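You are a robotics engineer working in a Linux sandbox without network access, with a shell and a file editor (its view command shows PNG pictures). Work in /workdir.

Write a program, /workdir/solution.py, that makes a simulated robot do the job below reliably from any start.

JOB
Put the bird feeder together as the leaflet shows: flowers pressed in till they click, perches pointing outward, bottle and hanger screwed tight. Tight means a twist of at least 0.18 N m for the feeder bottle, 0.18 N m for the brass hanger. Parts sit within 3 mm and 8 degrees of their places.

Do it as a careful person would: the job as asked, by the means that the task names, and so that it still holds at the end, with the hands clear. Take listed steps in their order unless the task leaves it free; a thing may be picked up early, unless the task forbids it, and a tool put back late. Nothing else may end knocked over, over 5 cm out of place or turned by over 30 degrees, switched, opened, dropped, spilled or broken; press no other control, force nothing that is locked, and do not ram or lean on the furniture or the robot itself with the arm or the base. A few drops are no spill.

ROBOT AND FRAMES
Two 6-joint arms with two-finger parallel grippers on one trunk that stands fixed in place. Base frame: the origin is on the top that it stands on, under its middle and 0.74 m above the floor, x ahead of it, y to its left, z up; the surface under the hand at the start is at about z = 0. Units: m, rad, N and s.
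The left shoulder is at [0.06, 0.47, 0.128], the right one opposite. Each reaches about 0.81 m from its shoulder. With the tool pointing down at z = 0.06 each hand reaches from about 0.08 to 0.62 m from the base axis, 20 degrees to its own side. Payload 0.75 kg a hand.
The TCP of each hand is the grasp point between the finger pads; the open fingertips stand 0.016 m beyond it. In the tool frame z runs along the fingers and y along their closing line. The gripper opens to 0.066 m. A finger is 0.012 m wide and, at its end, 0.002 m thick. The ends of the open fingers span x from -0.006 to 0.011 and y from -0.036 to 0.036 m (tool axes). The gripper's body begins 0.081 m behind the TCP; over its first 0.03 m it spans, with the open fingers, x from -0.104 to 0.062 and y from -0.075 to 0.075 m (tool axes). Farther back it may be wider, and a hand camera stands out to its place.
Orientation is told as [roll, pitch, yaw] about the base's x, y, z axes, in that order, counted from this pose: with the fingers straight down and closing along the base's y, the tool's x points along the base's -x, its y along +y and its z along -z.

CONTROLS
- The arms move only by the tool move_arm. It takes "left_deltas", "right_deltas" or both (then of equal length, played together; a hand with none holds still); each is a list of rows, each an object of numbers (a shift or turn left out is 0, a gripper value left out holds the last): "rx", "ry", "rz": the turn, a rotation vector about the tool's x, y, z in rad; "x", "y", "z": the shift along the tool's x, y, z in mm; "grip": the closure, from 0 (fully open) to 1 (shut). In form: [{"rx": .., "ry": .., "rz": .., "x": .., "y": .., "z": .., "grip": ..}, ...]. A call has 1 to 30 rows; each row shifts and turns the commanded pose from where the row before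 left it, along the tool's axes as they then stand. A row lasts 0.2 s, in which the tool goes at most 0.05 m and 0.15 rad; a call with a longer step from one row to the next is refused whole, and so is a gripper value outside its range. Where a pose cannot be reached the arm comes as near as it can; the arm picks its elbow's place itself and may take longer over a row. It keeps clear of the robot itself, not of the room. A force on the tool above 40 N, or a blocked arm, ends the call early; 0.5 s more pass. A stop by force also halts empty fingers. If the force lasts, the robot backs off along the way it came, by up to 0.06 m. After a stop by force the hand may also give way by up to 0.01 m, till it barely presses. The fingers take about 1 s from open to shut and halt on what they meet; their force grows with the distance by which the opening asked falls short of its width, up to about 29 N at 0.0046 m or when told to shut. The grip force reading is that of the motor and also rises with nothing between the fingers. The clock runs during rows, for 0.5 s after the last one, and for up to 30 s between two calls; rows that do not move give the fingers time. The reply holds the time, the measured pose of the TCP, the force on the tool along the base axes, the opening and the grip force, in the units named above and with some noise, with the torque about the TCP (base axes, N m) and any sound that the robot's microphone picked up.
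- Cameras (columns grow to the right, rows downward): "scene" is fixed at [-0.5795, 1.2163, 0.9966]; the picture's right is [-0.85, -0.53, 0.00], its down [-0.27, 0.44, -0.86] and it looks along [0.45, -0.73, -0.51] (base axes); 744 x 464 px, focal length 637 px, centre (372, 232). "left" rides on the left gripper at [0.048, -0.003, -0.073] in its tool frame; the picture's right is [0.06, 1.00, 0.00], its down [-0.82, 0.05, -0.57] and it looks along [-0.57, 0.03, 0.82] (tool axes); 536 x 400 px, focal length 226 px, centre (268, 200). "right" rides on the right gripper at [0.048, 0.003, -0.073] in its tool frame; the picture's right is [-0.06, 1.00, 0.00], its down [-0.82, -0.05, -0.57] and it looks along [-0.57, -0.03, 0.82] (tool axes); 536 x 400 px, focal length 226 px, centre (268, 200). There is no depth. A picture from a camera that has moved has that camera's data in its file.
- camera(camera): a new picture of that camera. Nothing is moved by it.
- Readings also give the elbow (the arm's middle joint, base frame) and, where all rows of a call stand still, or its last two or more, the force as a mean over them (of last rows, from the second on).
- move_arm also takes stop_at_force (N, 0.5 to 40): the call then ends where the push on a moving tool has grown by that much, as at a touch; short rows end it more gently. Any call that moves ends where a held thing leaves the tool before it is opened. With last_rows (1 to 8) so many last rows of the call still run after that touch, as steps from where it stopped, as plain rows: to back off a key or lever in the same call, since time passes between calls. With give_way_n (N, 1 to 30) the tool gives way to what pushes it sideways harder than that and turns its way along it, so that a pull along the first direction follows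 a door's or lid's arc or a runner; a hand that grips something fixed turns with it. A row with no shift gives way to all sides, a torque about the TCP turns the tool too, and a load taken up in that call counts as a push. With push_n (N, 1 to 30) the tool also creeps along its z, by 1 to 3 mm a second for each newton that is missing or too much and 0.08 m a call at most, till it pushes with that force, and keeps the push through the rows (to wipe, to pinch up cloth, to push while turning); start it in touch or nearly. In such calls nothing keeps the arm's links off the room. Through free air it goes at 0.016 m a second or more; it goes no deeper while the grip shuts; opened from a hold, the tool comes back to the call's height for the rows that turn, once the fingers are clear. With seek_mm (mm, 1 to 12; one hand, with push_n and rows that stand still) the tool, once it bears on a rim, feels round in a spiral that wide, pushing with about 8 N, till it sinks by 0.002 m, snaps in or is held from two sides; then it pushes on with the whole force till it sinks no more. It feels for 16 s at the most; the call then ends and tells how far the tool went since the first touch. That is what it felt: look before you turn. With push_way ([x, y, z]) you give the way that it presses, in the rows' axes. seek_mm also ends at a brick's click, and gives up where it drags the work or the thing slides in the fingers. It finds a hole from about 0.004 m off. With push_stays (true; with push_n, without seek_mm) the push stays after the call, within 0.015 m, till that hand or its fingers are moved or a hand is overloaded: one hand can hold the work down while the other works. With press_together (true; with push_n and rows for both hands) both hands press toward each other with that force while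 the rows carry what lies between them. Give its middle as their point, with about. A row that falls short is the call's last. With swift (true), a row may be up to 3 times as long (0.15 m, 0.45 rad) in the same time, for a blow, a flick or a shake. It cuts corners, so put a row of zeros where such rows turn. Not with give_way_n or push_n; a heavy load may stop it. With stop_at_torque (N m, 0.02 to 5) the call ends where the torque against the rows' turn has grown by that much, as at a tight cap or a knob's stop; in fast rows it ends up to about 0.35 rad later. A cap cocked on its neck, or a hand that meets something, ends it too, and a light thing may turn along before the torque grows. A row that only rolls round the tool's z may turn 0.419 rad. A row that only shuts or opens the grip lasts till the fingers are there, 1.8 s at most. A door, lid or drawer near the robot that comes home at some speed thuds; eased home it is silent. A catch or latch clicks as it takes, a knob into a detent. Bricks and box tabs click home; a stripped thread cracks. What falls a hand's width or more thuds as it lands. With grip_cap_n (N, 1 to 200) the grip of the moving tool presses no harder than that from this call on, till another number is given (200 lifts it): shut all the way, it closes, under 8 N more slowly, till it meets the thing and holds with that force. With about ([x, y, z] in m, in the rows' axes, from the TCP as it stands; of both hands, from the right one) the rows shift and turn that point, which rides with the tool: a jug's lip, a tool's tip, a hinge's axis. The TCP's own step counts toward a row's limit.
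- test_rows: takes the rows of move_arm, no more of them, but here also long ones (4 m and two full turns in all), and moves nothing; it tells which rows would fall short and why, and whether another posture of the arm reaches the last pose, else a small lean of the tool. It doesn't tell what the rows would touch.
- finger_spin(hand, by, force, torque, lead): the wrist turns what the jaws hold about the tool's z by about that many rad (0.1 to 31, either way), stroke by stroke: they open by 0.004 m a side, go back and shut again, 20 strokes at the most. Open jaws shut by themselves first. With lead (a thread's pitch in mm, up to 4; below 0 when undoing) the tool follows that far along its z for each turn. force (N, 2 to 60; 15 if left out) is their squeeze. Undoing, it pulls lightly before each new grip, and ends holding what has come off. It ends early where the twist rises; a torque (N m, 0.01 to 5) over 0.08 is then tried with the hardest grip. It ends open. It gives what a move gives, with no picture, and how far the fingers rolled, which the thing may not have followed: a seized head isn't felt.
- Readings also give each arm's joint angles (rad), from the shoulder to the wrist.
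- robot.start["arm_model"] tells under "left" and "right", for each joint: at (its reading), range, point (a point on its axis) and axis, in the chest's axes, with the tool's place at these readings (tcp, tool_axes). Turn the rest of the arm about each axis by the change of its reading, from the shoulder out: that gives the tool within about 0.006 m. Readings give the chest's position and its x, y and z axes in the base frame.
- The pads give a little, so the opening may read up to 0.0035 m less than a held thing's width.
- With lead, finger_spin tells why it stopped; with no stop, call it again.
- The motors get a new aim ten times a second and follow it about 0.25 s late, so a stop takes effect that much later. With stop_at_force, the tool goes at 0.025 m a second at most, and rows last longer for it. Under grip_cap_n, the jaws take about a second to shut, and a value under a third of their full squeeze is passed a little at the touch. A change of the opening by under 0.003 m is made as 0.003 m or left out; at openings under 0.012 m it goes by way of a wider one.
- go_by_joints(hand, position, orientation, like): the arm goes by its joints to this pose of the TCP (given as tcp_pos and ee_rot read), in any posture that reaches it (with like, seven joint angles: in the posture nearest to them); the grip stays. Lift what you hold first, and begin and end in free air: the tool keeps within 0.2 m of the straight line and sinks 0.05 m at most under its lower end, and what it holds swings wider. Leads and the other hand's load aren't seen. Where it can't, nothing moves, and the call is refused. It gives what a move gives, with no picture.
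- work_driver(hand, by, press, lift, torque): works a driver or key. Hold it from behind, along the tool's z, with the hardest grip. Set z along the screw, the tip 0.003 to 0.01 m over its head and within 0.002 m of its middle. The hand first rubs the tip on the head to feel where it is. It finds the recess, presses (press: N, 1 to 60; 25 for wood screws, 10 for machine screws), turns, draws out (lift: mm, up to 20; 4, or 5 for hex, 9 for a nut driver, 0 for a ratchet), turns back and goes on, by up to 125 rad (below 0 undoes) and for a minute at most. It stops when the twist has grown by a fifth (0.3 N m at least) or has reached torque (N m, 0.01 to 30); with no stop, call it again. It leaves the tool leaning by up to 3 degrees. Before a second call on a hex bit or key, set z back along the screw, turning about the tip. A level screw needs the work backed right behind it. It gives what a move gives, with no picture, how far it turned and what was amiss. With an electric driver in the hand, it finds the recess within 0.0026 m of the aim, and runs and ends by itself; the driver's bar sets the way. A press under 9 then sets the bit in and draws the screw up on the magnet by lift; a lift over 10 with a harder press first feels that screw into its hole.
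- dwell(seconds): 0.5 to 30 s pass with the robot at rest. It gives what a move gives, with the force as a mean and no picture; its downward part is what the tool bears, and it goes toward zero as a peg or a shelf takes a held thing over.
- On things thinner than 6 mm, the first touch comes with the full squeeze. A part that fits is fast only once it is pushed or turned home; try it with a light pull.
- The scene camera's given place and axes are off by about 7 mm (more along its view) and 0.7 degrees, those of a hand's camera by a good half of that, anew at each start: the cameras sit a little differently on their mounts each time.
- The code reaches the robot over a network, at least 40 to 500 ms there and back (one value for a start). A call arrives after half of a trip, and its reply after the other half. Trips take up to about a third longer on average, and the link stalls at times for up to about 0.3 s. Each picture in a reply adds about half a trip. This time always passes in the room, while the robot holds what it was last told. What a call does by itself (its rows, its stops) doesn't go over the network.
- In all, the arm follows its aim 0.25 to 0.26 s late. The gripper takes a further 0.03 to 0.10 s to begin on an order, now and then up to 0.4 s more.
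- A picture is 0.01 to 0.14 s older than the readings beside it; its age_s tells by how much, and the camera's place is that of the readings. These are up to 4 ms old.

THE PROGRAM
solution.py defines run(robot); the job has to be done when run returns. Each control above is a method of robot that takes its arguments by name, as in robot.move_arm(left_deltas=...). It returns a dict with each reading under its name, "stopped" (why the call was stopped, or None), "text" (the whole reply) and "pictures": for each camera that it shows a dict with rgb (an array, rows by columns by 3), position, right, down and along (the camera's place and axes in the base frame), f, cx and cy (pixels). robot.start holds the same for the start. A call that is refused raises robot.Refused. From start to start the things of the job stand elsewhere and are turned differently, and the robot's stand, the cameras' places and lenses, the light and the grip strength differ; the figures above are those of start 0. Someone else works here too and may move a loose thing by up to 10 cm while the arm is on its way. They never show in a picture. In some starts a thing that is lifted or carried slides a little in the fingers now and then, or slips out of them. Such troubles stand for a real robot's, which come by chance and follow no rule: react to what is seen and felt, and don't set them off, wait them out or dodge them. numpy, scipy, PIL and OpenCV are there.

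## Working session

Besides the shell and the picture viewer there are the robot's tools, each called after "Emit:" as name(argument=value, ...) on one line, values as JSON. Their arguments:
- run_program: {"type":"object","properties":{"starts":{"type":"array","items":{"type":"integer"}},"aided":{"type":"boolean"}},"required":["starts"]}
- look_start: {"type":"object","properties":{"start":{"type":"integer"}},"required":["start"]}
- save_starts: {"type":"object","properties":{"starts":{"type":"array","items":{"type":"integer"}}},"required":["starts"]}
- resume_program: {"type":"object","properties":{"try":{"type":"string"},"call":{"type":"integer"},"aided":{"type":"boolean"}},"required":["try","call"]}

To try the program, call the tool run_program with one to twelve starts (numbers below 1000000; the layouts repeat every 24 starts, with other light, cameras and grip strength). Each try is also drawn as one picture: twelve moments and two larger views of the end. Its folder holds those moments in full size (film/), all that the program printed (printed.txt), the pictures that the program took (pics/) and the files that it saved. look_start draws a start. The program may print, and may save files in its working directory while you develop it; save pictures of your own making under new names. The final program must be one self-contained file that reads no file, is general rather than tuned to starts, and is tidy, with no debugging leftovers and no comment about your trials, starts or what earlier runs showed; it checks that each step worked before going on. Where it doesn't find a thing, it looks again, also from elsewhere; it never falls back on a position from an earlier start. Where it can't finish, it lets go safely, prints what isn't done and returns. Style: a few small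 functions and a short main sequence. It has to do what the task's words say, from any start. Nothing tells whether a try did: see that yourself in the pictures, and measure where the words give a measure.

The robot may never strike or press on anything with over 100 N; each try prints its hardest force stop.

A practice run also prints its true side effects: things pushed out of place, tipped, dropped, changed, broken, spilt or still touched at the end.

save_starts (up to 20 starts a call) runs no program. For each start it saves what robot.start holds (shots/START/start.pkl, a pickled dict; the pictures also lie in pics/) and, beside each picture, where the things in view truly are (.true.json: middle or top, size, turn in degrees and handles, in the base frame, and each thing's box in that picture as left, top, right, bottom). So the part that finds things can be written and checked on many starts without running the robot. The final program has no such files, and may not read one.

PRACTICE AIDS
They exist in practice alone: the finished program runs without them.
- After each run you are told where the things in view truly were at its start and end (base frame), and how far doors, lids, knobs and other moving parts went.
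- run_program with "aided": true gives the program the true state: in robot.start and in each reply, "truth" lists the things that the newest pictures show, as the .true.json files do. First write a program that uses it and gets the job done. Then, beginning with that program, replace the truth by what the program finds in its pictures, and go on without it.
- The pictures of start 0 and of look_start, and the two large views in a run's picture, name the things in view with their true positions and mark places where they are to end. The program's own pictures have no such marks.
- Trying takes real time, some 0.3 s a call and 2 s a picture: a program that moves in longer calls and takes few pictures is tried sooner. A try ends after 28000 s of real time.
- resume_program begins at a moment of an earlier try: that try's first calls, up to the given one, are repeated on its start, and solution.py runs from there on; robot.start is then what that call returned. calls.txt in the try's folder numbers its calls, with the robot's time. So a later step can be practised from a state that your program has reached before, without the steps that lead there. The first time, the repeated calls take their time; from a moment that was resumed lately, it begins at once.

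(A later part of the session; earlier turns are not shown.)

Emit:
run_program(starts=[132,133,134,135,136,137,138,139,140,141,142,143])

```text
start 132: the program ran to its end; ended at 1554 s after 723 calls; force stops 0; side effects: none; picture: runs/032_start132/film.png
truly, at the start (base frame, m): feeder dish middle [0.325, 0.048, 0.022], turned 18.0 degrees; black perch middle [0.326, -0.37, 0.008], turned -21.0 degrees; black perch middle [0.08, -0.113, 0.008], turned -158.0 degrees; black perch middle [0.132, -0.336, 0.008], turned 149.0 degrees; black perch middle [0.42, -0.206, 0.008], turned 45.0 degrees; white seal middle [0.076, 0.17, 0.005], turned -57.0 degrees; green ant moat middle [0.22, 0.438, 0.011], turned -103.0 degrees; yellow flower middle [0.508, 0.27, 0.013], turned -16.0 degrees; yellow flower middle [0.426, 0.259, 0.013], turned -114.0 degrees; yellow flower middle [0.363, 0.217, 0.013], turned 21.0 degrees; yellow flower middle [0.118, -0.012, 0.013], turned 89.0 degrees; feeder bottle middle [0.364, 0.464, 0.029], turned -155.0 degrees; brass hanger middle [0.239, -0.432, 0.009], turned 179.0 degrees; perch holder middle [0.28, -0.185, 0.009], turned -90.0 degrees; flower holder middle [0.23, 0.26, 0.008], turned -90.0 degrees; leaflet middle [0.59, -0.077, 0.133], turned -80.0 degrees
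truly, at the end (base frame, m): feeder dish middle [0.251, 0.027, 0.022], turned 103.0 degrees; black perch middle [0.273, -0.065, 0.025], turned -76.0 degrees; black perch middle [0.344, 0.049, 0.025], turned 13.0 degrees; black perch middle [0.229, 0.12, 0.025], turned 103.0 degrees; black perch middle [0.159, 0.005, 0.025], turned -165.0 degrees; white seal middle [0.25, 0.027, 0.028], turned 120.0 degrees; green ant moat middle [0.252, 0.028, 0.169], turned 65.0 degrees; yellow flower middle [0.262, -0.021, 0.039], turned 101.0 degrees; yellow flower middle [0.24, 0.076, 0.039], turned -174.0 degrees; yellow flower middle [0.3, 0.038, 0.039], turned 19.0 degrees; yellow flower middle [0.202, 0.016, 0.039], turned -121.0 degrees; feeder bottle middle [0.251, 0.027, 0.111], turned 24.0 degrees; brass hanger middle [0.251, 0.027, 0.203], turned -103.0 degrees; flower holder middle [0.23, 0.26, 0.008], turned -90.0 degrees; perch holder middle [0.28, -0.185, 0.009], turned -90.0 degrees
Flower 1 of 4 is on.
Flower 2 of 4 is on.
Flower 3 of 4 is on.
Flower 4 of 4 is on.
Perch 1 of 4 is on.
Perch 2 of 4 is on.
Perch 3 of 4 is on.
Setback: there is no way to move the perch
Perch 4 of 4 is on.
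Seal 1 of 1 is on.
Bottle 1 of 1 is on.
The bottle is tight, at a twist of 0.50 N m.
Moat 1 of 1 is on.
Hanger 1 of 1 is on.
The hanger is tight, at a twist of 0.26 N m.
The feeder is put together.
calls 723 pics 123 t 1553.4 cpu 143 MB 285

start 133: the program ran to its end; ended at 1701 s after 884 calls; force stops 0; side effects: none; picture: runs/032_start133/film.png
truly, at the start (base frame, m): feeder dish middle [0.328, -0.096, 0.022], turned 64.0 degrees; black perch middle [0.15, -0.136, 0.008], turned -67.0 degrees; black perch middle [0.529, -0.294, 0.008], turned 41.0 degrees; black perch middle [0.201, -0.472, 0.008], turned -116.0 degrees; black perch middle [0.159, -0.333, 0.008], turned -169.0 degrees; white seal middle [0.375, 0.317, 0.005], turned 149.0 degrees; green ant moat middle [0.108, 0.075, 0.011], turned -135.0 degrees; yellow flower middle [0.213, 0.136, 0.013], turned -137.0 degrees; yellow flower middle [0.117, 0.29, 0.013], turned -146.0 degrees; yellow flower middle [0.263, 0.192, 0.013], turned -175.0 degrees; yellow flower middle [0.497, -0.167, 0.013], turned 91.0 degrees; feeder bottle middle [0.552, 0.185, 0.029], turned 5.0 degrees; brass hanger middle [0.403, -0.46, 0.009], turned -73.0 degrees; perch holder middle [0.33, -0.335, 0.009], turned -90.0 degrees; flower holder middle [0.355, 0.122, 0.008], turned -97.0 degrees
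truly, at the end (base frame, m): feeder dish middle [0.24, -0.033, 0.022], turned 7.0 degrees; black perch middle [0.228, 0.062, 0.025], turned 97.0 degrees; black perch middle [0.334, -0.021, 0.025], turned 7.0 degrees; black perch middle [0.145, -0.044, 0.025], turned -172.0 degrees; black perch middle [0.252, -0.127, 0.025], turned -81.0 degrees; white seal middle [0.239, -0.033, 0.028], turned -83.0 degrees; green ant moat middle [0.239, -0.033, 0.169], turned -16.0 degrees; yellow flower middle [0.19, -0.038, 0.039], turned 166.0 degrees; yellow flower middle [0.234, 0.017, 0.039], turned -48.0 degrees; yellow flower middle [0.289, -0.027, 0.039], turned 86.0 degrees; yellow flower middle [0.246, -0.082, 0.039], turned -51.0 degrees; feeder bottle middle [0.24, -0.033, 0.111], turned 112.0 degrees; brass hanger middle [0.24, -0.033, 0.203], turned 10.0 degrees; perch holder middle [0.33, -0.335, 0.009], turned -90.0 degrees
Flower 1 of 4 is on.
Flower 2 of 4 is on.
Flower 3 of 4 is on.
Flower 4 of 4 is on.
Perch 1 of 4 is on.
Perch 2 of 4 is on.
Perch 3 of 4 is on.
Setback: the perch was not gripped as meant
Setback: the perch was not gripped as meant
Perch 4 of 4 is on.
Seal 1 of 1 is on.
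Bottle 1 of 1 is on.
The bottle is tight, at a twist of 0.53 N m.
Moat 1 of 1 is on.
Setback: the thread of the hanger does not take
Hanger 1 of 1 is on.
The hanger is tight, at a twist of 0.44 N m.
The feeder is put together.
calls 884 pics 149 t 1701.4 cpu 173 MB 333

start 134: the program ran to its end; ended at 1491 s after 710 calls; force stops 0; side effects: none; picture: runs/032_start134/film.png
truly, at the start (base frame, m): feeder dish middle [0.412, 0.08, 0.022], turned 90.0 degrees; black perch middle [0.427, -0.281, 0.008], turned 10.0 degrees; black perch middle [0.151, -0.07, 0.008], turned 154.0 degrees; black perch middle [0.452, -0.073, 0.008], turned 144.0 degrees; black perch middle [0.309, -0.336, 0.008], turned 62.0 degrees; white seal middle [0.403, 0.219, 0.005], turned 76.0 degrees; green ant moat middle [0.196, 0.518, 0.011], turned -97.0 degrees; yellow flower middle [0.489, 0.325, 0.013], turned 161.0 degrees; yellow flower middle [0.239, 0.189, 0.013], turned -17.0 degrees; yellow flower middle [0.184, 0.398, 0.013], turned 133.0 degrees; yellow flower middle [0.426, 0.326, 0.013], turned -99.0 degrees; feeder bottle middle [0.343, 0.468, 0.029], turned 150.0 degrees; brass hanger middle [0.497, -0.233, 0.009], turned -81.0 degrees; perch holder middle [0.33, -0.135, 0.009], turned -90.0 degrees; flower holder middle [0.28, 0.31, 0.008], turned -90.0 degrees; leaflet middle [0.695, 0.196, 0.133], turned -97.0 degrees
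truly, at the end (base frame, m): feeder dish middle [0.217, 0.041, 0.022], turned -99.0 degrees; black perch middle [0.203, -0.053, 0.025], turned -99.0 degrees; black perch middle [0.311, 0.027, 0.025], turned -8.0 degrees; black perch middle [0.232, 0.135, 0.025], turned 81.0 degrees; black perch middle [0.123, 0.055, 0.025], turned 171.0 degrees; white seal middle [0.217, 0.041, 0.028], turned -1.0 degrees; green ant moat middle [0.217, 0.04, 0.169], turned 10.0 degrees; yellow flower middle [0.21, -0.009, 0.039], turned -112.0 degrees; yellow flower middle [0.225, 0.09, 0.039], turned -72.0 degrees; yellow flower middle [0.168, 0.048, 0.039], turned 53.0 degrees; yellow flower middle [0.267, 0.033, 0.039], turned 178.0 degrees; feeder bottle middle [0.217, 0.041, 0.111], turned 64.0 degrees; brass hanger middle [0.217, 0.041, 0.203], turned 63.0 degrees; flower holder middle [0.28, 0.31, 0.008], turned -90.0 degrees; perch holder middle [0.33, -0.135, 0.009], turned -90.0 degrees
Flower 1 of 4 is on.
Flower 2 of 4 is on.
Flower 3 of 4 is on.
Flower 4 of 4 is on.
Perch 1 of 4 is on.
Perch 2 of 4 is on.
Perch 3 of 4 is on.
Perch 4 of 4 is on.
Seal 1 of 1 is on.
Bottle 1 of 1 is on.
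The bottle is tight, at a twist of 0.52 N m.
Moat 1 of 1 is on.
Hanger 1 of 1 is on.
The hanger is tight, at a twist of 0.35 N m.
The feeder is put together.
calls 710 pics 117 t 1490.6 cpu 123 MB 271

start 135: the program ran to its end; ended at 1384 s after 654 calls; force stops 0; side effects: none; picture: runs/032_start135/film.png
truly, at the start (base frame, m): feeder dish middle [0.401, -0.002, 0.022], turned -3.0 degrees; black perch middle [0.525, -0.138, 0.008], turned 55.0 degrees; black perch middle [0.109, -0.248, 0.008], turned -29.0 degrees; black perch middle [0.144, -0.148, 0.008], turned -116.0 degrees; black perch middle [0.182, -0.299, 0.008], turned -76.0 degrees; white seal middle [0.424, 0.216, 0.005], turned -88.0 degrees; green ant moat middle [0.514, 0.174, 0.011], turned 118.0 degrees; yellow flower middle [0.386, 0.134, 0.013], turned -75.0 degrees; yellow flower middle [0.147, 0.186, 0.013], turned -116.0 degrees; yellow flower middle [0.423, 0.282, 0.013], turned 38.0 degrees; yellow flower middle [0.443, 0.183, 0.009], turned 15.0 degrees; feeder bottle middle [0.448, 0.395, 0.029], turned -160.0 degrees; brass hanger middle [0.257, -0.441, 0.009], turned -46.0 degrees; perch holder middle [0.33, -0.235, 0.009], turned -90.0 degrees; flower holder middle [0.28, 0.21, 0.008], turned -90.0 degrees; leaflet middle [0.689, 0.053, 0.133], turned -93.0 degrees
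truly, at the end (base frame, m): feeder dish middle [0.23, -0.015, 0.022], turned -177.0 degrees; black perch middle [0.325, -0.01, 0.025], turned 4.0 degrees; black perch middle [0.235, -0.11, 0.025], turned -87.0 degrees; black perch middle [0.135, -0.019, 0.025], turned -178.0 degrees; black perch middle [0.226, 0.08, 0.025], turned 92.0 degrees; white seal middle [0.231, -0.014, 0.028], turned -12.0 degrees; green ant moat middle [0.23, -0.015, 0.169], turned 63.0 degrees; yellow flower middle [0.28, -0.012, 0.039], turned 90.0 degrees; yellow flower middle [0.228, 0.035, 0.039], turned -145.0 degrees; yellow flower middle [0.233, -0.065, 0.039], turned 113.0 degrees; yellow flower middle [0.181, -0.017, 0.039], turned 150.0 degrees; feeder bottle middle [0.23, -0.015, 0.111], turned -22.0 degrees; brass hanger middle [0.23, -0.015, 0.203], turned 18.0 degrees; perch holder middle [0.33, -0.235, 0.009], turned -90.0 degrees; flower holder middle [0.28, 0.21, 0.008], turned -90.0 degrees
Flower 1 of 4 is on.
Flower 2 of 4 is on.
Flower 3 of 4 is on.
Flower 4 of 4 is on.
Perch 1 of 4 is on.
Perch 2 of 4 is on.
Perch 3 of 4 is on.
Perch 4 of 4 is on.
Seal 1 of 1 is on.
Bottle 1 of 1 is on.
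The bottle is tight, at a twist of 0.59 N m.
Moat 1 of 1 is on.
Hanger 1 of 1 is on.
The hanger is tight, at a twist of 0.39 N m.
The feeder is put together.
calls 654 pics 115 t 1383.7 cpu 128 MB 276

start 136: the program ran to its end; ended at 1855 s after 1026 calls; force stops 1, the hardest at 48 N; side effects: none; picture: runs/032_start136/film.png
truly, at the start (base frame, m): feeder dish middle [0.482, 0.116, 0.022], turned -112.0 degrees; black perch middle [0.166, 0.016, 0.008], turned -5.0 degrees; black perch middle [0.563, -0.165, 0.008], turned -6.0 degrees; black perch middle [0.387, -0.489, 0.008], turned -4.0 degrees; black perch middle [0.195, -0.079, 0.008], turned 67.0 degrees; white seal middle [0.142, 0.09, 0.005], turned 136.0 degrees; green ant moat middle [0.189, 0.425, 0.011], turned 76.0 degrees; yellow flower middle [0.407, -0.1, 0.013], turned -83.0 degrees; yellow flower middle [0.266, 0.394, 0.013], turned -158.0 degrees; yellow flower middle [0.484, 0.366, 0.013], turned -143.0 degrees; yellow flower middle [0.259, 0.036, 0.013], turned 40.0 degrees; feeder bottle middle [0.401, 0.459, 0.029], turned 6.0 degrees; brass hanger middle [0.287, -0.407, 0.009], turned 6.0 degrees; flower holder middle [0.28, 0.21, 0.008], turned -90.0 degrees; perch holder middle [0.33, -0.235, 0.009], turned -90.0 degrees; leaflet middle [0.726, -0.037, 0.133], turned -90.0 degrees
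truly, at the end (base frame, m): feeder dish middle [0.311, -0.385, 0.027], turned -162.0 degrees; black perch middle [0.22, -0.414, 0.029], turned -163.0 degrees; black perch middle [0.4, -0.357, 0.033], turned 18.0 degrees; black perch middle [0.339, -0.475, 0.021], turned -72.0 degrees; black perch middle [0.282, -0.296, 0.04], turned 109.0 degrees; white seal middle [0.311, -0.386, 0.034], turned 7.0 degrees; green ant moat middle [0.313, -0.399, 0.174], turned 174.0 degrees; yellow flower middle [0.263, -0.401, 0.044], turned 86.0 degrees; yellow flower middle [0.296, -0.339, 0.049], turned 158.0 degrees; yellow flower middle [0.326, -0.434, 0.039], turned -61.0 degrees; yellow flower middle [0.359, -0.371, 0.046], turned 179.0 degrees; feeder bottle middle [0.312, -0.393, 0.117], turned 53.0 degrees; brass hanger middle [0.313, -0.403, 0.212], turned -147.0 degrees; perch holder middle [0.33, -0.235, 0.009], turned -90.0 degrees; flower holder middle [0.28, 0.21, 0.008], turned -90.0 degrees
Flower 1 of 4 is on.
Flower 2 of 4 is on.
Flower 3 of 4 is on.
Flower 4 of 4 is on.
Perch 1 of 4 is on.
Perch 2 of 4 is on.
Perch 3 of 4 is on.
Perch 4 of 4 is on.
Seal 1 of 1 is on.
Bottle 1 of 1 is on.
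The bottle is tight, at a twist of 0.58 N m.
Moat 1 of 1 is on.
Setback: the thread of the hanger does not take
Setback: the hanger slipped out of the fingers
Setback: there is no way to move the hanger
Stopped: no hanger is to be found. Not done: fitting 1 x hanger.
calls 1026 pics 273 t 1854.9 cpu 202 MB 483

start 137: the program ran to its end; ended at 1359 s after 722 calls; force stops 0; side effects: none; picture: runs/032_start137/film.png
truly, at the start (base frame, m): feeder dish middle [0.354, 0.014, 0.022], turned -163.0 degrees; black perch middle [0.491, -0.233, 0.008], turned 168.0 degrees; black perch middle [0.367, -0.406, 0.008], turned 172.0 degrees; black perch middle [0.109, -0.135, 0.008], turned 95.0 degrees; white seal middle [0.418, 0.357, 0.005], turned -96.0 degrees; green ant moat middle [0.191, 0.432, 0.011], turned -16.0 degrees; yellow flower middle [0.393, 0.158, 0.013], turned 12.0 degrees; yellow flower middle [0.504, -0.063, 0.013], turned -9.0 degrees; yellow flower middle [0.222, 0.362, 0.013], turned 110.0 degrees; yellow flower middle [0.498, 0.242, 0.013], turned -55.0 degrees; feeder bottle middle [0.531, 0.365, 0.029], turned -71.0 degrees; brass hanger middle [0.099, -0.038, 0.009], turned -83.0 degrees; perch holder middle [0.33, -0.235, 0.009], turned -90.0 degrees; flower holder middle [0.28, 0.21, 0.008], turned -90.0 degrees
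truly, at the end (base frame, m): feeder dish middle [0.244, -0.019, 0.022], turned 99.0 degrees; black perch middle [0.26, -0.113, 0.025], turned -81.0 degrees; black perch middle [0.229, 0.075, 0.025], turned 99.0 degrees; black perch middle [0.338, -0.004, 0.025], turned 11.0 degrees; black perch middle [0.151, -0.034, 0.025], turned -169.0 degrees; white seal middle [0.244, -0.019, 0.028], turned -14.0 degrees; green ant moat middle [0.244, -0.019, 0.169], turned 143.0 degrees; yellow flower middle [0.294, -0.011, 0.039], turned -175.0 degrees; yellow flower middle [0.195, -0.027, 0.039], turned -149.0 degrees; yellow flower middle [0.237, 0.03, 0.039], turned 72.0 degrees; yellow flower middle [0.252, -0.068, 0.039], turned -15.0 degrees; feeder bottle middle [0.244, -0.019, 0.111], turned -126.0 degrees; brass hanger middle [0.244, -0.019, 0.203], turned -158.0 degrees; perch holder middle [0.33, -0.235, 0.009], turned -90.0 degrees; flower holder middle [0.28, 0.21, 0.008], turned -90.0 degrees
Flower 1 of 4 is on.
Flower 2 of 4 is on.
Flower 3 of 4 is on.
Flower 4 of 4 is on.
Perch 1 of 4 is on.
Perch 2 of 4 is on.
Perch 3 of 4 is on.
Perch 4 of 4 is on.
Seal 1 of 1 is on.
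Bottle 1 of 1 is on.
The bottle is tight, at a twist of 0.46 N m.
Moat 1 of 1 is on.
Hanger 1 of 1 is on.
The hanger is tight, at a twist of 0.36 N m.
The feeder is put together.
calls 722 pics 132 t 1358.7 cpu 138 MB 299

start 138: the program ran to its end; ended at 1462 s after 732 calls; force stops 0; side effects: none; picture: runs/032_start138/film.png
truly, at the start (base frame, m): feeder dish middle [0.468, -0.018, 0.022], turned 67.0 degrees; black perch middle [0.478, -0.2, 0.008], turned -120.0 degrees; black perch middle [0.25, -0.089, 0.008], turned 101.0 degrees; black perch middle [0.302, -0.404, 0.008], turned -84.0 degrees; black perch middle [0.107, 0.041, 0.008], turned -138.0 degrees; white seal middle [0.374, 0.307, 0.005], turned -83.0 degrees; green ant moat middle [0.332, 0.394, 0.011], turned -131.0 degrees; yellow flower middle [0.314, 0.013, 0.013], turned 154.0 degrees; yellow flower middle [0.184, 0.382, 0.013], turned 53.0 degrees; yellow flower middle [0.46, 0.24, 0.013], turned -67.0 degrees; yellow flower middle [0.244, -0.039, 0.013], turned -153.0 degrees; feeder bottle middle [0.296, 0.24, 0.029], turned -43.0 degrees; brass hanger middle [0.204, -0.299, 0.009], turned 11.0 degrees; perch holder middle [0.33, -0.235, 0.009], turned -90.0 degrees; flower holder middle [0.187, 0.173, 0.008], turned -79.0 degrees; leaflet middle [0.719, -0.103, 0.133], turned -92.0 degrees
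truly, at the end (base frame, m): feeder dish middle [0.229, -0.023, 0.022], turned -77.0 degrees; black perch middle [0.136, -0.046, 0.025], turned -166.0 degrees; black perch middle [0.251, -0.116, 0.025], turned -76.0 degrees; black perch middle [0.206, 0.069, 0.025], turned 107.0 degrees; black perch middle [0.321, -0.001, 0.025], turned 14.0 degrees; white seal middle [0.229, -0.024, 0.028], turned 20.0 degrees; green ant moat middle [0.229, -0.024, 0.169], turned -73.0 degrees; yellow flower middle [0.277, -0.012, 0.039], turned 75.0 degrees; yellow flower middle [0.217, 0.025, 0.039], turned -11.0 degrees; yellow flower middle [0.24, -0.072, 0.039], turned 67.0 degrees; yellow flower middle [0.18, -0.035, 0.04], turned 174.0 degrees; feeder bottle middle [0.229, -0.023, 0.111], turned -9.0 degrees; brass hanger middle [0.229, -0.023, 0.203], turned -3.0 degrees; perch holder middle [0.33, -0.235, 0.009], turned -90.0 degrees; flower holder middle [0.187, 0.173, 0.008], turned -79.0 degrees
Flower 1 of 4 is on.
Flower 2 of 4 is on.
Flower 3 of 4 is on.
Flower 4 of 4 is on.
Perch 1 of 4 is on.
Perch 2 of 4 is on.
Perch 3 of 4 is on.
Perch 4 of 4 is on.
Seal 1 of 1 is on.
Bottle 1 of 1 is on.
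The bottle is tight, at a twist of 0.45 N m.
Moat 1 of 1 is on.
Hanger 1 of 1 is on.
The hanger is tight, at a twist of 0.45 N m.
The feeder is put together.
calls 732 pics 125 t 1461.6 cpu 134 MB 292

start 139: the program ran to its end; ended at 1440 s after 746 calls; force stops 0; side effects: none; picture: runs/032_start139/film.png
truly, at the start (base frame, m): feeder dish middle [0.451, -0.077, 0.022], turned -10.0 degrees; black perch middle [0.306, -0.452, 0.008], turned 174.0 degrees; black perch middle [0.27, -0.175, 0.008], turned -153.0 degrees; black perch middle [0.188, -0.127, 0.008], turned -87.0 degrees; black perch middle [0.525, -0.308, 0.008], turned 37.0 degrees; white seal middle [0.399, 0.112, 0.005], turned 76.0 degrees; green ant moat middle [0.193, 0.261, 0.011], turned 98.0 degrees; yellow flower middle [0.38, 0.252, 0.013], turned 29.0 degrees; yellow flower middle [0.267, -0.037, 0.013], turned -175.0 degrees; yellow flower middle [0.483, 0.164, 0.013], turned -118.0 degrees; yellow flower middle [0.302, 0.239, 0.013], turned 75.0 degrees; feeder bottle middle [0.117, 0.04, 0.029], turned 80.0 degrees; brass hanger middle [0.135, -0.237, 0.009], turned -61.0 degrees; flower holder middle [0.28, 0.11, 0.008], turned -90.0 degrees; perch holder middle [0.33, -0.335, 0.009], turned -90.0 degrees; leaflet middle [0.744, -0.083, 0.133], turned -90.0 degrees
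truly, at the end (base frame, m): feeder dish middle [0.312, -0.063, 0.022], turned -27.0 degrees; black perch middle [0.397, -0.106, 0.025], turned -26.0 degrees; black perch middle [0.354, 0.022, 0.025], turned 64.0 degrees; black perch middle [0.227, -0.021, 0.025], turned 155.0 degrees; black perch middle [0.27, -0.148, 0.025], turned -117.0 degrees; white seal middle [0.312, -0.063, 0.028], turned 33.0 degrees; green ant moat middle [0.311, -0.063, 0.169], turned -124.0 degrees; yellow flower middle [0.357, -0.086, 0.039], turned 124.0 degrees; yellow flower middle [0.267, -0.041, 0.039], turned -169.0 degrees; yellow flower middle [0.29, -0.108, 0.039], turned 92.0 degrees; yellow flower middle [0.334, -0.019, 0.039], turned -175.0 degrees; feeder bottle middle [0.312, -0.063, 0.111], turned 147.0 degrees; brass hanger middle [0.312, -0.063, 0.203], turned -171.0 degrees; perch holder middle [0.33, -0.335, 0.009], turned -90.0 degrees
Flower 1 of 4 is on.
Flower 2 of 4 is on.
Flower 3 of 4 is on.
Flower 4 of 4 is on.
Perch 1 of 4 is on.
Perch 2 of 4 is on.
Perch 3 of 4 is on.
Perch 4 of 4 is on.
Seal 1 of 1 is on.
Bottle 1 of 1 is on.
The bottle is tight, at a twist of 0.60 N m.
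Moat 1 of 1 is on.
Hanger 1 of 1 is on.
The hanger is tight, at a twist of 0.41 N m.
The feeder is put together.
calls 746 pics 130 t 1439.5 cpu 151 MB 285

start 140: the program ran to its end; ended at 1324 s after 671 calls; force stops 0; side effects: none; picture: runs/032_start140/film.png
truly, at the start (base frame, m): feeder dish middle [0.48, -0.007, 0.022], turned -51.0 degrees; black perch middle [0.348, -0.298, 0.019], turned 79.0 degrees; black perch middle [0.182, 0.092, 0.008], turned 131.0 degrees; black perch middle [0.15, -0.335, 0.008], turned -91.0 degrees; black perch middle [0.225, -0.292, 0.008], turned -78.0 degrees; white seal middle [0.421, 0.179, 0.005], turned -109.0 degrees; green ant moat middle [0.291, 0.482, 0.011], turned -49.0 degrees; yellow flower middle [0.301, 0.077, 0.013], turned 169.0 degrees; yellow flower middle [0.289, -0.113, 0.013], turned 136.0 degrees; yellow flower middle [0.183, 0.197, 0.013], turned -86.0 degrees; yellow flower middle [0.424, 0.184, 0.009], turned 34.0 degrees; feeder bottle middle [0.463, 0.313, 0.029], turned 15.0 degrees; brass hanger middle [0.341, -0.421, 0.009], turned 3.0 degrees; flower holder middle [0.28, 0.21, 0.008], turned -90.0 degrees; perch holder middle [0.368, -0.229, 0.009], turned -86.0 degrees; leaflet middle [0.741, 0.021, 0.133], turned -89.0 degrees
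truly, at the end (base frame, m): feeder dish middle [0.232, -0.058, 0.022], turned 38.0 degrees; black perch middle [0.291, -0.132, 0.025], turned -52.0 degrees; black perch middle [0.172, 0.016, 0.025], turned 130.0 degrees; black perch middle [0.158, -0.117, 0.025], turned -138.0 degrees; black perch middle [0.306, 0.001, 0.025], turned 38.0 degrees; green ant moat middle [0.232, -0.058, 0.169], turned 39.0 degrees; yellow flower middle [0.271, -0.027, 0.039], turned -75.0 degrees; yellow flower middle [0.192, -0.089, 0.039], turned 131.0 degrees; yellow flower middle [0.201, -0.018, 0.04], turned 23.0 degrees; yellow flower middle [0.263, -0.097, 0.039], turned -56.0 degrees; feeder bottle middle [0.232, -0.058, 0.111], turned -58.0 degrees; brass hanger middle [0.232, -0.058, 0.203], turned -148.0 degrees; perch holder middle [0.368, -0.229, 0.009], turned -86.0 degrees; flower holder middle [0.28, 0.21, 0.008], turned -90.0 degrees
Flower 1 of 4 is on.
Flower 2 of 4 is on.
Flower 3 of 4 is on.
Flower 4 of 4 is on.
Perch 1 of 4 is on.
Perch 2 of 4 is on.
Perch 3 of 4 is on.
Perch 4 of 4 is on.
Seal 1 of 1 is on.
Bottle 1 of 1 is on.
The bottle is tight, at a twist of 0.48 N m.
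Moat 1 of 1 is on.
Hanger 1 of 1 is on.
The hanger is tight, at a twist of 0.27 N m.
The feeder is put together.
calls 671 pics 117 t 1324.2 cpu 135 MB 278

start 141: the program ran to its end; ended at 1614 s after 785 calls; force stops 2, the hardest at 40 N; side effects: none; picture: runs/032_start141/film.png
truly, at the start (base frame, m): feeder dish middle [0.402, -0.002, 0.022], turned -98.0 degrees; black perch middle [0.477, -0.339, 0.008], turned 5.0 degrees; black perch middle [0.084, -0.081, 0.008], turned 132.0 degrees; black perch middle [0.313, -0.452, 0.008], turned -88.0 degrees; black perch middle [0.458, -0.21, 0.008], turned 151.0 degrees; white seal middle [0.411, 0.157, 0.005], turned -120.0 degrees; green ant moat middle [0.316, 0.33, 0.011], turned 130.0 degrees; yellow flower middle [0.231, 0.038, 0.013], turned 69.0 degrees; yellow flower middle [0.182, 0.11, 0.013], turned 67.0 degrees; yellow flower middle [0.171, 0.283, 0.013], turned 31.0 degrees; yellow flower middle [0.428, 0.291, 0.013], turned -115.0 degrees; feeder bottle middle [0.23, 0.457, 0.029], turned 92.0 degrees; brass hanger middle [0.142, -0.288, 0.009], turned 29.0 degrees; flower holder middle [0.28, 0.21, 0.008], turned -90.0 degrees; perch holder middle [0.33, -0.235, 0.009], turned -90.0 degrees; leaflet middle [0.666, 0.075, 0.133], turned -79.0 degrees
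truly, at the end (base frame, m): feeder dish middle [0.321, -0.051, 0.022], turned -144.0 degrees; black perch middle [0.244, -0.108, 0.025], turned -144.0 degrees; black perch middle [0.264, 0.025, 0.025], turned 127.0 degrees; black perch middle [0.377, -0.128, 0.025], turned -54.0 degrees; black perch middle [0.397, 0.005, 0.025], turned 36.0 degrees; white seal middle [0.321, -0.052, 0.028], turned 66.0 degrees; green ant moat middle [0.32, -0.051, 0.169], turned 120.0 degrees; yellow flower middle [0.291, -0.011, 0.039], turned 90.0 degrees; yellow flower middle [0.361, -0.022, 0.039], turned -1.0 degrees; yellow flower middle [0.35, -0.092, 0.039], turned -38.0 degrees; yellow flower middle [0.281, -0.081, 0.039], turned -39.0 degrees; feeder bottle middle [0.321, -0.051, 0.111], turned -71.0 degrees; brass hanger middle [0.321, -0.051, 0.203], turned 113.0 degrees; perch holder middle [0.33, -0.235, 0.009], turned -90.0 degrees; flower holder middle [0.28, 0.21, 0.008], turned -90.0 degrees
Flower 1 of 4 is on.
Flower 2 of 4 is on.
Flower 3 of 4 is on.
Flower 4 of 4 is on.
Perch 1 of 4 is on.
Perch 2 of 4 is on.
Perch 3 of 4 is on.
Perch 4 of 4 is on.
Seal 1 of 1 is on.
Bottle 1 of 1 is on.
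The bottle is tight, at a twist of 0.55 N m.
Setback: the moat is not where it was
Moat 1 of 1 is on.
Hanger 1 of 1 is on.
Setback: the hand cannot be centred on the hanger
Setback: the dish is not where it was
The hanger is tight, at a twist of 0.30 N m.
The feeder is put together.
calls 785 pics 127 t 1613.9 cpu 130 MB 305

start 142: the program ran to its end; ended at 1357 s after 695 calls; force stops 0; side effects: none; picture: runs/032_start142/film.png
truly, at the start (base frame, m): feeder dish middle [0.422, 0.064, 0.022], turned 169.0 degrees; black perch middle [0.064, 0.09, 0.008], turned -132.0 degrees; black perch middle [0.147, 0.102, 0.008], turned -175.0 degrees; black perch middle [0.453, -0.144, 0.008], turned 123.0 degrees; black perch middle [0.253, -0.236, 0.015], turned 167.0 degrees; white seal middle [0.243, 0.196, 0.005], turned -157.0 degrees; green ant moat middle [0.203, 0.491, 0.011], turned -83.0 degrees; yellow flower middle [0.452, 0.347, 0.013], turned 86.0 degrees; yellow flower middle [0.502, 0.304, 0.013], turned -70.0 degrees; yellow flower middle [0.327, 0.365, 0.013], turned -138.0 degrees; yellow flower middle [0.349, 0.237, 0.013], turned -2.0 degrees; feeder bottle middle [0.331, 0.525, 0.029], turned -1.0 degrees; brass hanger middle [0.098, -0.154, 0.009], turned 31.0 degrees; perch holder middle [0.28, -0.135, 0.009], turned -90.0 degrees; flower holder middle [0.23, 0.31, 0.008], turned -90.0 degrees; leaflet middle [0.671, 0.039, 0.133], turned -97.0 degrees
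truly, at the end (base frame, m): feeder dish middle [0.293, 0.059, 0.022], turned -150.0 degrees; black perch middle [0.341, -0.023, 0.025], turned -58.0 degrees; black perch middle [0.245, 0.141, 0.025], turned 121.0 degrees; black perch middle [0.211, 0.011, 0.025], turned -148.0 degrees; black perch middle [0.375, 0.107, 0.025], turned 31.0 degrees; green ant moat middle [0.294, 0.059, 0.169], turned -54.0 degrees; yellow flower middle [0.336, 0.084, 0.039], turned -19.0 degrees; yellow flower middle [0.25, 0.034, 0.039], turned 16.0 degrees; yellow flower middle [0.318, 0.016, 0.039], turned -19.0 degrees; yellow flower middle [0.268, 0.102, 0.039], turned -78.0 degrees; feeder bottle middle [0.293, 0.059, 0.111], turned 3.0 degrees; brass hanger middle [0.293, 0.059, 0.203], turned 46.0 degrees; flower holder middle [0.23, 0.31, 0.008], turned -90.0 degrees; perch holder middle [0.28, -0.135, 0.009], turned -90.0 degrees
Flower 1 of 4 is on.
Flower 2 of 4 is on.
Flower 3 of 4 is on.
Flower 4 of 4 is on.
Perch 1 of 4 is on.
Perch 2 of 4 is on.
Perch 3 of 4 is on.
Perch 4 of 4 is on.
Seal 1 of 1 is on.
Bottle 1 of 1 is on.
The bottle is tight, at a twist of 0.65 N m.
Moat 1 of 1 is on.
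Hanger 1 of 1 is on.
The hanger is tight, at a twist of 0.46 N m.
The feeder is put together.
calls 695 pics 126 t 1357.0 cpu 131 MB 293

start 143: the program ran to its end; ended at 1606 s after 722 calls; force stops 0; side effects: none; picture: runs/032_start143/film.png
truly, at the start (base frame, m): feeder dish middle [0.33, 0.1, 0.022], turned -45.0 degrees; black perch middle [0.47, -0.158, 0.008], turned -165.0 degrees; black perch middle [0.141, 0.015, 0.008], turned -167.0 degrees; black perch middle [0.343, -0.307, 0.008], turned -123.0 degrees; black perch middle [0.106, -0.069, 0.008], turned -23.0 degrees; white seal middle [0.487, 0.462, 0.005], turned -176.0 degrees; green ant moat middle [0.066, 0.23, 0.011], turned -144.0 degrees; yellow flower middle [0.444, 0.325, 0.013], turned 5.0 degrees; yellow flower middle [0.156, 0.102, 0.013], turned -112.0 degrees; yellow flower middle [0.514, 0.13, 0.013], turned -27.0 degrees; yellow flower middle [0.499, 0.234, 0.013], turned -73.0 degrees; feeder bottle middle [0.273, 0.452, 0.029], turned -18.0 degrees; brass hanger middle [0.495, -0.074, 0.009], turned 104.0 degrees; perch holder middle [0.33, -0.135, 0.009], turned -90.0 degrees; flower holder middle [0.28, 0.31, 0.008], turned -90.0 degrees; leaflet middle [0.665, 0.134, 0.133], turned -95.0 degrees
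truly, at the end (base frame, m): feeder dish middle [0.29, 0.065, 0.022], turned -79.0 degrees; black perch middle [0.272, 0.158, 0.025], turned 103.0 degrees; black perch middle [0.197, 0.047, 0.025], turned -169.0 degrees; black perch middle [0.308, -0.028, 0.025], turned -77.0 degrees; black perch middle [0.384, 0.083, 0.025], turned 11.0 degrees; white seal middle [0.29, 0.065, 0.028], turned -136.0 degrees; green ant moat middle [0.29, 0.065, 0.169], turned 32.0 degrees; yellow flower middle [0.339, 0.074, 0.039], turned -57.0 degrees; yellow flower middle [0.241, 0.056, 0.039], turned -114.0 degrees; yellow flower middle [0.3, 0.016, 0.039], turned -75.0 degrees; yellow flower middle [0.281, 0.114, 0.039], turned -76.0 degrees; feeder bottle middle [0.29, 0.065, 0.111], turned 117.0 degrees; brass hanger middle [0.29, 0.065, 0.203], turned 6.0 degrees; flower holder middle [0.28, 0.31, 0.008], turned -90.0 degrees; perch holder middle [0.33, -0.135, 0.009], turned -90.0 degrees
Flower 1 of 4 is on.
Flower 2 of 4 is on.
Flower 3 of 4 is on.
Flower 4 of 4 is on.
Perch 1 of 4 is on.
Perch 2 of 4 is on.
Perch 3 of 4 is on.
Perch 4 of 4 is on.
Seal 1 of 1 is on.
Bottle 1 of 1 is on.
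The bottle is tight, at a twist of 0.38 N m.
Moat 1 of 1 is on.
Hanger 1 of 1 is on.
The hanger is tight, at a twist of 0.44 N m.
The feeder is put together.
calls 722 pics 127 t 1605.8 cpu 152 MB 298
```

```bash
cd /workdir; for s in 136 133 141; do echo == $s; awk '/CHECKPOINT hanger0/{f=1} f' runs/032_start$s/out.txt | grep -v "stroke\|in place perch" | cut -c1-170 | head -90; done
```

```text
== 136
#592 CHECKPOINT hanger0 592
#596 plan hanger [ 293.1  -404.95    7.88] 110 right tilts 35 47 None [ 304.46 -415.46    6.14]
#604 pick hanger right miss [ 0.59 -0.92 -0.9 ] q 0.69 open 0.0251 24.1
#604 close 0 0
#608 held hanger [ 0.62  0.35 -0.67] [0.01 0.18 0.42] q 0.61 108 108 open 0.0251
#610 put [-0.38 -0.27 -2.21] [-3.1, 1.0, -2.6]
#615 plan hanger [ 307.19 -416.54   22.22] 1 right tilts 1 0 8 [249.29 -19.97 184.37]
#622 pick hanger right miss [ 0.53  1.2  -0.96] q 0.62 open 0.025 23.5
#622 close 0 0
#627 held hanger [-0.23 -0.04 -1.43] [-0.27 -0.09  1.65] q 0.32 37 37 open 0.0242
#627 dish [-0.9  -0.45 -0.66] [ 0.45 -0.06  0.3 ] 0.76 355
#636 lined [ 0.45 -0.13  1.39]
#643 lower [ 1.08 -0.66  5.65] [11.0, 22.4, 10.0] 0
#644 borne [250.45 -21.21 204.81] q5 -2.802 F [-6.7, -14.6, 2.2] twist -0.036 open 0.024 23.9 brace [-0.2, -0.2, -0.1]
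#644 borne height 5.555135709261111
#646 first turn [249.33 -20.53 202.83] q5 2.798 F [-7.1, -12.6, 3.1] twist 0.009 open 0.0237 23.9 brace [0.5, 0.3, -0.9]
#647 held hanger [-1.03  0.5  -8.26] [ -0.3  -25.52  -2.72] q 0.42 24 41 open 0.0237
#647 over [-1.65 -2.06 14.28] [-9.96 23.92 41.59]
#650 SETBACK the thread of the hanger does not take
#650 free hands 0 0 inf inf [ 306.83 -416.38   -2.06]
#652 STOP move_arm stopped in row 29 (right hand): the force on the tool passed its limit at 48 N (the readings are from after the stop); the commanded pose is now the me
#652 SETBACK the hanger slipped out of the fingers
#789 dragged hanger [ 373.61 -367.49   87.26] [ 0.06 -0.02  0.  ] right
#789 SETBACK there is no way to move the hanger
#1024 TROUBLE no hanger is to be found Traceback (most recent call last):
  File "solution.py", line 1949, in run
    assemble(world)
    ~~~~~~~~^^^^^^^
  File "solution.py", line 1914, in assemble
    persist(world, mount, kind)
    ~~~~~~~^^^^^^^^^^^^^^^^^^^^
  File "solution.py", line 1899, in persist
    return step(world, *args)
  File "solution.py", line 1857, in mount
    arm, seat = fetch(world, kind)
                ~~~~~^^^^^^^^^^^^^
  File "solution.py", line 1843, in fetch
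    part = find(world, kind)
  File "solution.py", line 1246, in find
    raise Trouble(f"no {kind.name} is to be found")
<run_path>.Trouble: no hanger is to be found

== 133
#664 CHECKPOINT hanger0 664
#666 plan hanger [ 406.07 -457.31    8.84] 109 right tilts 44 37 None [ 405.46 -464.46    6.14]
#674 pick hanger right miss [ 0.97 -0.23  0.05] q 0.67 open 0.0252 23.0
#674 close 0 0
#678 held hanger [ 0.85  0.33 -0.88] [ 0.01 -0.28 -0.08] q 0.45 73 73 open 0.0252
#680 put [-1.61  1.45  0.6 ] [3.0, -1.2, 1.9]
#686 plan hanger [ 407.73 -464.88   22.33] 0 right tilts 0 0 2 [254.94 -40.91 183.92]
#693 pick hanger right miss [-1.07 -0.1  -0.51] q 0.63 open 0.0249 22.9
#693 close 0 0
#697 held hanger [ 0.99  0.79 -2.09] [ 0.08 -0.36 -0.64] q 0.59 60 69 open 0.0249
#697 dish [0.14 0.09 0.22] [0.08 0.02 0.34] 0.8 327
#698 lined [ 0.11 -0.18 -0.75]
#706 lower [-1.71  0.33  8.67] [9.5, 19.8, 14.2] 0
#707 borne [254.57 -40.93 206.89] q5 -2.796 F [-4.3, -9.1, 4.7] twist -0.03 open 0.0249 23.2 brace [0.5, -0.1, 0.1]
#707 borne height 8.592532601098268
#710 held hanger [ 0.02 -0.14  0.  ] [-0.21 -0.1   0.46] q 0.59 69 69 open 0.0249
#710 dish [-0.08  0.44 -0.03] [ 0.02 -0.01  0.16] 0.82 329
#715 lined [0.19 0.19 1.25]
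#723 lower [-1.04 -0.29  8.45] [8.4, 19.6, 12.8] 0
#724 borne [253.66 -40.65 206.72] q5 -2.806 F [-2.5, -6.1, 9.1] twist 0.041 open 0.0249 22.8 brace [0.3, 0.6, 0.5]
#724 borne height 8.449642763129484
#727 held hanger [-0.13  0.02  0.25] [-0.27 -0.27  0.09] q 0.6 69 69 open 0.0249
#727 dish [-0.04 -0.27  0.06] [-0.03 -0.01 -0.03] 0.82 336
#732 lined [0.2  0.23 0.04]
#738 lower [ 1.11 -0.21  7.59] [8.4, 19.1, 9.4] 0
#739 borne [253.65 -42.99 204.97] q5 -2.81 F [0.4, 1.9, 13.1] twist 0.008 open 0.0249 23.0 brace [0.2, -0.8, -0.4]
#739 borne height 6.373155726860091
#742 held hanger [ 0.39  0.2  -0.78] [-0.04  0.02  0.48] q 0.62 73 73 open 0.0249
#742 dish [-1.29 -0.58  0.12] [ 0.05  0.01 -0.27] 0.82 331
#744 lined [-0.39  0.18 -0.55]
#750 lower [-1.32  0.64  8.84] [7.7, 19.5, 11.2] 0
#751 borne [254.36 -42.77 205.27] q5 -2.82 F [-1.1, -2.6, 11.3] twist -0.023 open 0.0249 23.0 brace [0.4, 0.3, 0.5]
#751 borne height 7.345169850111799
#754 held hanger [-5.17 -0.7   5.44] [-0.8  -3.34 -1.27] q 0.56 47 58 open 0.0249
#754 dish [-0.28 -0.04 -0.3 ] [ 0.01  0.05 -0.13] 0.8 336
#761 lined [-0.27 -0.04  0.71]
#770 lower [-2.59 -0.7   2.15] [9.3, 20.4, 9.4] 0
#771 borne [257.2  -39.03 205.27] q5 -2.795 F [2.2, 9.2, 16.5] twist -0.012 open 0.0249 23.2 brace [0.3, -0.1, -0.4]
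#771 borne height 2.0396047315842933
#773 first turn [262.72 -40.47 194.18] q5 2.772 F [12.1, 16.6, 16.2] twist 0.077 open 0.0231 22.8 brace [0.6, -0.1, 0.2]
#774 held hanger [0.03 1.71 1.2 ] [ 0.02  0.   -0.4 ] q 0.06 6 6 open 0.0231
#774 over [ 3.02 19.72 -8.79] [  -1.08    0.08 -146.35]
#777 SETBACK the thread of the hanger does not take
#777 free hands 0 0 0.1885287148362174 0.1885287148362174 [ 409.43 -464.48   -1.36]
#780 held hanger [ 3.38 -0.73 -0.23] [ -2.66 -39.59  -2.52] q 0.41 6 39 open 0.0231
#782 put [ 1.15 -0.13  2.52] [0.0, 0.1, 6.6]
#791 plan hanger [ 411.77 -463.71   22.29] 1 right tilts 1 0 3 [246.75 -31.59 183.9 ]
#797 pick hanger right miss [-1.15  0.26  0.04] q 0.61 open 0.0249 23.2
#797 close 0 0
#801 held hanger [ 0.04  0.78 -1.13] [-0.07 -0.06  0.23] q 0.44 51 51 open 0.0249
#801 dish [0.13 0.01 0.44] [ 0.07 -0.1  -0.36] 0.82 338
#805 lined [-0.06  0.23 -0.24]
#815 lower [ 0.31 -0.26  2.47] [7.5, 21.7, 11.7] 0
#816 borne [244.96 -32.65 201.51] q5 -2.801 F [-5.4, -11.1, 6.2] twist 0.003 open 0.0249 22.9 brace [0.0, -0.1, -0.7]
#816 borne height 2.5687002552630123
#818 first turn [246.6  -32.93 196.13] q5 2.793 F [-0.7, -1.7, 9.6] twist 0.075 open 0.0234 22.4 brace [-0.2, -0.3, 0.3]
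#819 held hanger [-9.55 -0.12  4.45] [-0.38 10.19 28.22] q 0.44 21 62 open 0.0234
#819 over [ 7.08  5.27 -6.75] [-3.04  9.36 11.27]
#823 in place hanger [ 0.26  0.14 -2.76] [-0.47 -0.24  3.15] 0.55 58 colour 0.82 dish 0.69
#826 dish [-0.12 -0.07 -0.11] [-0.02 -0.02  0.04] 0.69 316
#829 regrip miss [ 0.26  0.93 -0.65]
#831 regripped [245.52 -31.24 206.98] q5 -2.804 F [-2.9, -6.6, 0.9] twist -0.002 open 0.0243 23.0 brace [-0.5, -0.9, -0.5]
#840 dish [-0.04  0.22  0.04] [ 0.08  0.1  -0.12] 0.62 281
#842 regrip miss [ 0.2  -0.38  0.99]
#844 regripped [244.71 -30.79 202.45] q5 -2.806 F [-0.1, -0.8, -0.1] twist -0.034 open 0.024 23.0 brace [0.2, 0.3, -0.3]
#853 dish [ 0.75  1.07 -0.08] [ 0.01  0.01 -0.68] 0.59 274
#854 regrip miss [0.97 0.45 0.57]
#856 regripped [244.7  -29.5  200.85] q5 -2.799 F [-1.0, 0.9, -0.5] twist -0.026 open 0.0243 23.1 brace [-0.2, 0.1, -0.2]
#865 dish [1.23 1.   0.21] [-0.03  0.02 -3.01] 0.59 276
#867 regrip miss [-0.15  0.42  0.37]
#869 regripped [243.09 -29.8  201.03] q5 -2.793 F [1.7, 7.2, 3.5] twist -0.027 open 0.0249 23.1 brace [0.0, 0.9, -1.0]
== 141
#567 CHECKPOINT hanger0 567
#571 plan hanger [ 140.07 -289.29    8.7 ] 109 right tilts 42 44 None [ 139.54 -280.54    6.14]
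#578 pick hanger right miss [-0.77 -1.47 -1.39] q 0.69 open 0.0247 28.2
#578 close 0 0
#581 held hanger [-0.25 -0.66 -1.29] [-0.29  0.12  1.71] q 0.55 110 110 open 0.0247
#583 put [ 1.66  1.87 -1.48] [-1.9, -3.7, 2.3]
#588 plan hanger [ 138.09 -274.87   22.49] 0 right tilts 0 0 6 [240.31 -25.47 184.12]
#596 pick hanger right miss [-0.73  0.42 -1.21] q 0.56 open 0.0251 28.4
#596 close 0 0
#600 held hanger [ 0.22 -0.74 -1.09] [-0.09  0.08 -0.87] q 0.64 67 67 open 0.0251
#600 dish [-0.5   0.39  0.77] [ 0.12 -0.16  0.28] 0.78 328
#601 lined [ 0.46  0.02 -0.81]
#606 lower [ 0.13 -0.47  7.57] [10.0, 26.1, 11.4] 0
#607 borne [239.99 -26.36 204.36] q5 -2.714 F [0.6, 3.9, 9.3] twist -0.02 open 0.0251 28.2 brace [0.7, -0.4, 0.2]
#607 borne height 3.4743391210598498
#609 first turn [240.58 -26.05 202.81] q5 2.797 F [-0.7, -1.6, 7.6] twist 0.069 open 0.0251 28.5 brace [0.6, 0.2, 0.2]
#610 held hanger [-0.01 -0.09 -0.87] [-0.23  0.    0.26] q 0.59 61 61 open 0.0251
#610 over [ 0.5  -0.44  3.33] [ 0.14 -0.22 44.34]
#614 in place hanger [-0.13 -0.42 -1.88] [ 0.61 -0.22 -0.37] 0.59 59 colour 0.85 dish 0.72
#617 dish [ 0.05 -0.03  0.19] [-0.02 -0.03  0.03] 0.72 334
#623 regrip miss [-0.16  0.41  0.83]
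#625 regripped [241.19 -26.75 204.12] q5 -2.796 F [-2.7, -6.2, -0.3] twist -0.052 open 0.0247 28.2 brace [-0.2, 0.0, 0.4]
#634 dish [-0.58 -0.08 -0.1 ] [ 0.03  0.06 -0.35] 0.62 294
#637 regrip miss [ 0.68 -0.26  1.5 ]
#639 regripped [240.79 -26.36 202.7 ] q5 -2.805 F [-4.8, -11.9, -4.6] twist -0.066 open 0.0251 28.1 brace [-0.1, -0.8, 0.9]
#648 dish [ 0.08  0.21 -0.09] [ 0.01 -0.05 -0.05] 0.6 288
#651 regrip miss [0.45 0.67 0.94]
#653 regripped [241.98 -25.97 201.49] q5 -2.793 F [-1.8, -3.9, 0.3] twist -0.017 open 0.0236 28.1 brace [0.2, -0.3, 0.0]
#662 dish [0.6  0.93 0.36] [-0.01  0.12 -0.21] 0.63 301
#664 regrip miss [0.44 0.18 0.63]
#666 regripped [239.7  -27.16 202.11] q5 -2.801 F [-6.0, -14.0, -5.5] twist 0.043 open 0.0243 27.8 brace [-0.2, 0.8, -0.5]
#672 tighten [239.89 -26.47 199.73] q5 1.429 F [-5.0, -10.9, 3.7] twist 0.227 open 0.0251 28.3 brace [-1.0, 0.3, 0.0]
#673 tighten [239.99 -26.77 199.22] q5 1.457 F [-4.0, -7.3, 4.8] twist 0.178 open 0.0247 28.3 brace [0.3, 0.3, 0.7]
#674 tighten [239.99 -26.77 198.93] q5 1.509 F [-2.8, -7.2, 4.4] twist 0.255 open 0.0251 28.0 brace [-0.3, 0.2, 0.0]
#675 tighten [239.89 -26.78 198.73] q5 1.539 F [3.7, 8.6, 16.2] twist 0.22 open 0.0251 28.3 brace [-0.6, 0.4, 0.4]
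#676 tighten [239.98 -26.48 197.82] q5 1.6 F [5.5, 14.3, 18.6] twist 0.096 open 0.0251 28.3 brace [1.1, 0.8, 0.3]
#679 dish [-0.83  1.22 -0.72] [-0.03 -0.02 -0.7 ] 0.63 280
#681 regrip miss [ 0.07 -0.45  0.66]
#683 regripped [239.59 -28.48 200.32] q5 -2.801 F [-7.2, -13.9, -5.0] twist -0.036 open 0.0236 27.9 brace [-0.3, -0.3, -0.1]
#686 STOP move_arm stopped in row 3 (right hand): the held thing left the tool; the commanded pose is now the measured one
#691 dish [30.5   5.8  -1.83] [ -1.36   1.34 -66.85] 0.33 150
#698 regrip miss [-0.55 -1.42 -6.22]
#699 SETBACK the hand cannot be centred on the hanger
#709 dish [-0.28 -0.68  1.27] [ 0.1  -0.07 -0.15] 0.67 304
#714 regrip miss [-0.28  0.33  1.12]
#716 regripped [198.5  -14.69 199.77] q5 -2.796 F [-0.6, -1.8, -0.1] twist -0.029 open 0.0236 27.7 brace [1.2, 0.0, -1.0]
#725 dish [-24.98 -36.23  -0.08] [  0.37   0.48 -16.08] 0.7 295
#731 regrip miss [-0.89  0.63 -0.32]
#733 regripped [213.89 -55.74 201.16] q5 -2.794 F [4.8, 11.8, 6.9] twist -0.029 open 0.0236 28.4 brace [0.2, 0.1, 1.4]
#735 STOP move_arm stopped in row 3 (right hand): the held thing left the tool; the commanded pose is now the measured one
#742 SETBACK the dish is not where it was
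#749 dish [ 0.29 -0.01  0.54] [ 0.08  0.01 -0.1 ] 0.69 317
#754 regrip miss [-1.24  0.57  1.11]
#756 regripped [227.88 -36.23 199.5 ] q5 -2.802 F [-1.4, -2.1, -0.5] twist 0.074 open 0.0239 28.3 brace [0.7, -1.2, -0.4]
#765 dish [45.33 50.58 -0.48] [  0.3    0.15 -65.09] 0.61 215
#769 regrip miss [ 0.72 -0.92 -1.25]
#771 regripped [296.77 -53.59 201.03] q5 -2.806 F [3.9, 5.6, 3.6] twist -0.051 open 0.0239 27.9 brace [-0.2, 0.8, 0.1]
#774 tighten [297.36 -52.61 192.88] q5 -1.747 F [1.5, 5.4, 11.5] twist 0.288 open 0.0141 28.0 brace [0.4, -0.4, -1.4]
#775 tighten [298.25 -52.91 192.99] q5 -1.727 F [-3.9, -6.3, 4.2] twist 0.303 open 0.0141 28.3 brace [-0.3, 0.1, 0.6]
```

```bash
cd /workdir; grep "borne height" runs/032*/out.txt | sed 's/runs.032_//; s/.out.txt//' | awk '{printf "%s %.1f; ", $1, $4} END{print ""}'; grep -h "STOP" runs/032*/out.txt | cut -c1-120
```

```text
start132:#512 10.0; start132:#652 3.2; start133:#578 9.4; start133:#707 8.6; start133:#724 8.4; start133:#739 6.4; start133:#751 7.3; start133:#771 2.0; start133:#816 2.6; start134:#483 9.4; start134:#620 9.4; start134:#639 4.1; start135:#457 8.4; start135:#587 4.0; start136:#499 9.2; start136:#644 5.6; start137:#484 9.8; start137:#643 8.8; start137:#654 4.0; start138:#504 8.9; start138:#647 5.1; start139:#541 9.4; start139:#682 4.2; start140:#472 9.1; start140:#606 3.3; start141:#466 9.9; start141:#607 3.5; start142:#495 9.8; start142:#625 4.5; start143:#478 9.4; start143:#639 9.4; start143:#652 2.6; 
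#652 STOP move_arm stopped in row 29 (right hand): the force on the tool passed its limit at 48 N (the readings are from
#327 STOP move_arm stopped in row 3 (right hand): the force on the tool passed its limit at 40 N (the readings are from 
#329 STOP move_arm stopped in row 3 (right hand): the force on the tool passed its limit at 40 N (the readings are from 
#686 STOP move_arm stopped in row 3 (right hand): the held thing left the tool; the commanded pose is now the measured o
#735 STOP move_arm stopped in row 3 (right hand): the held thing left the tool; the commanded pose is now the measured o
```

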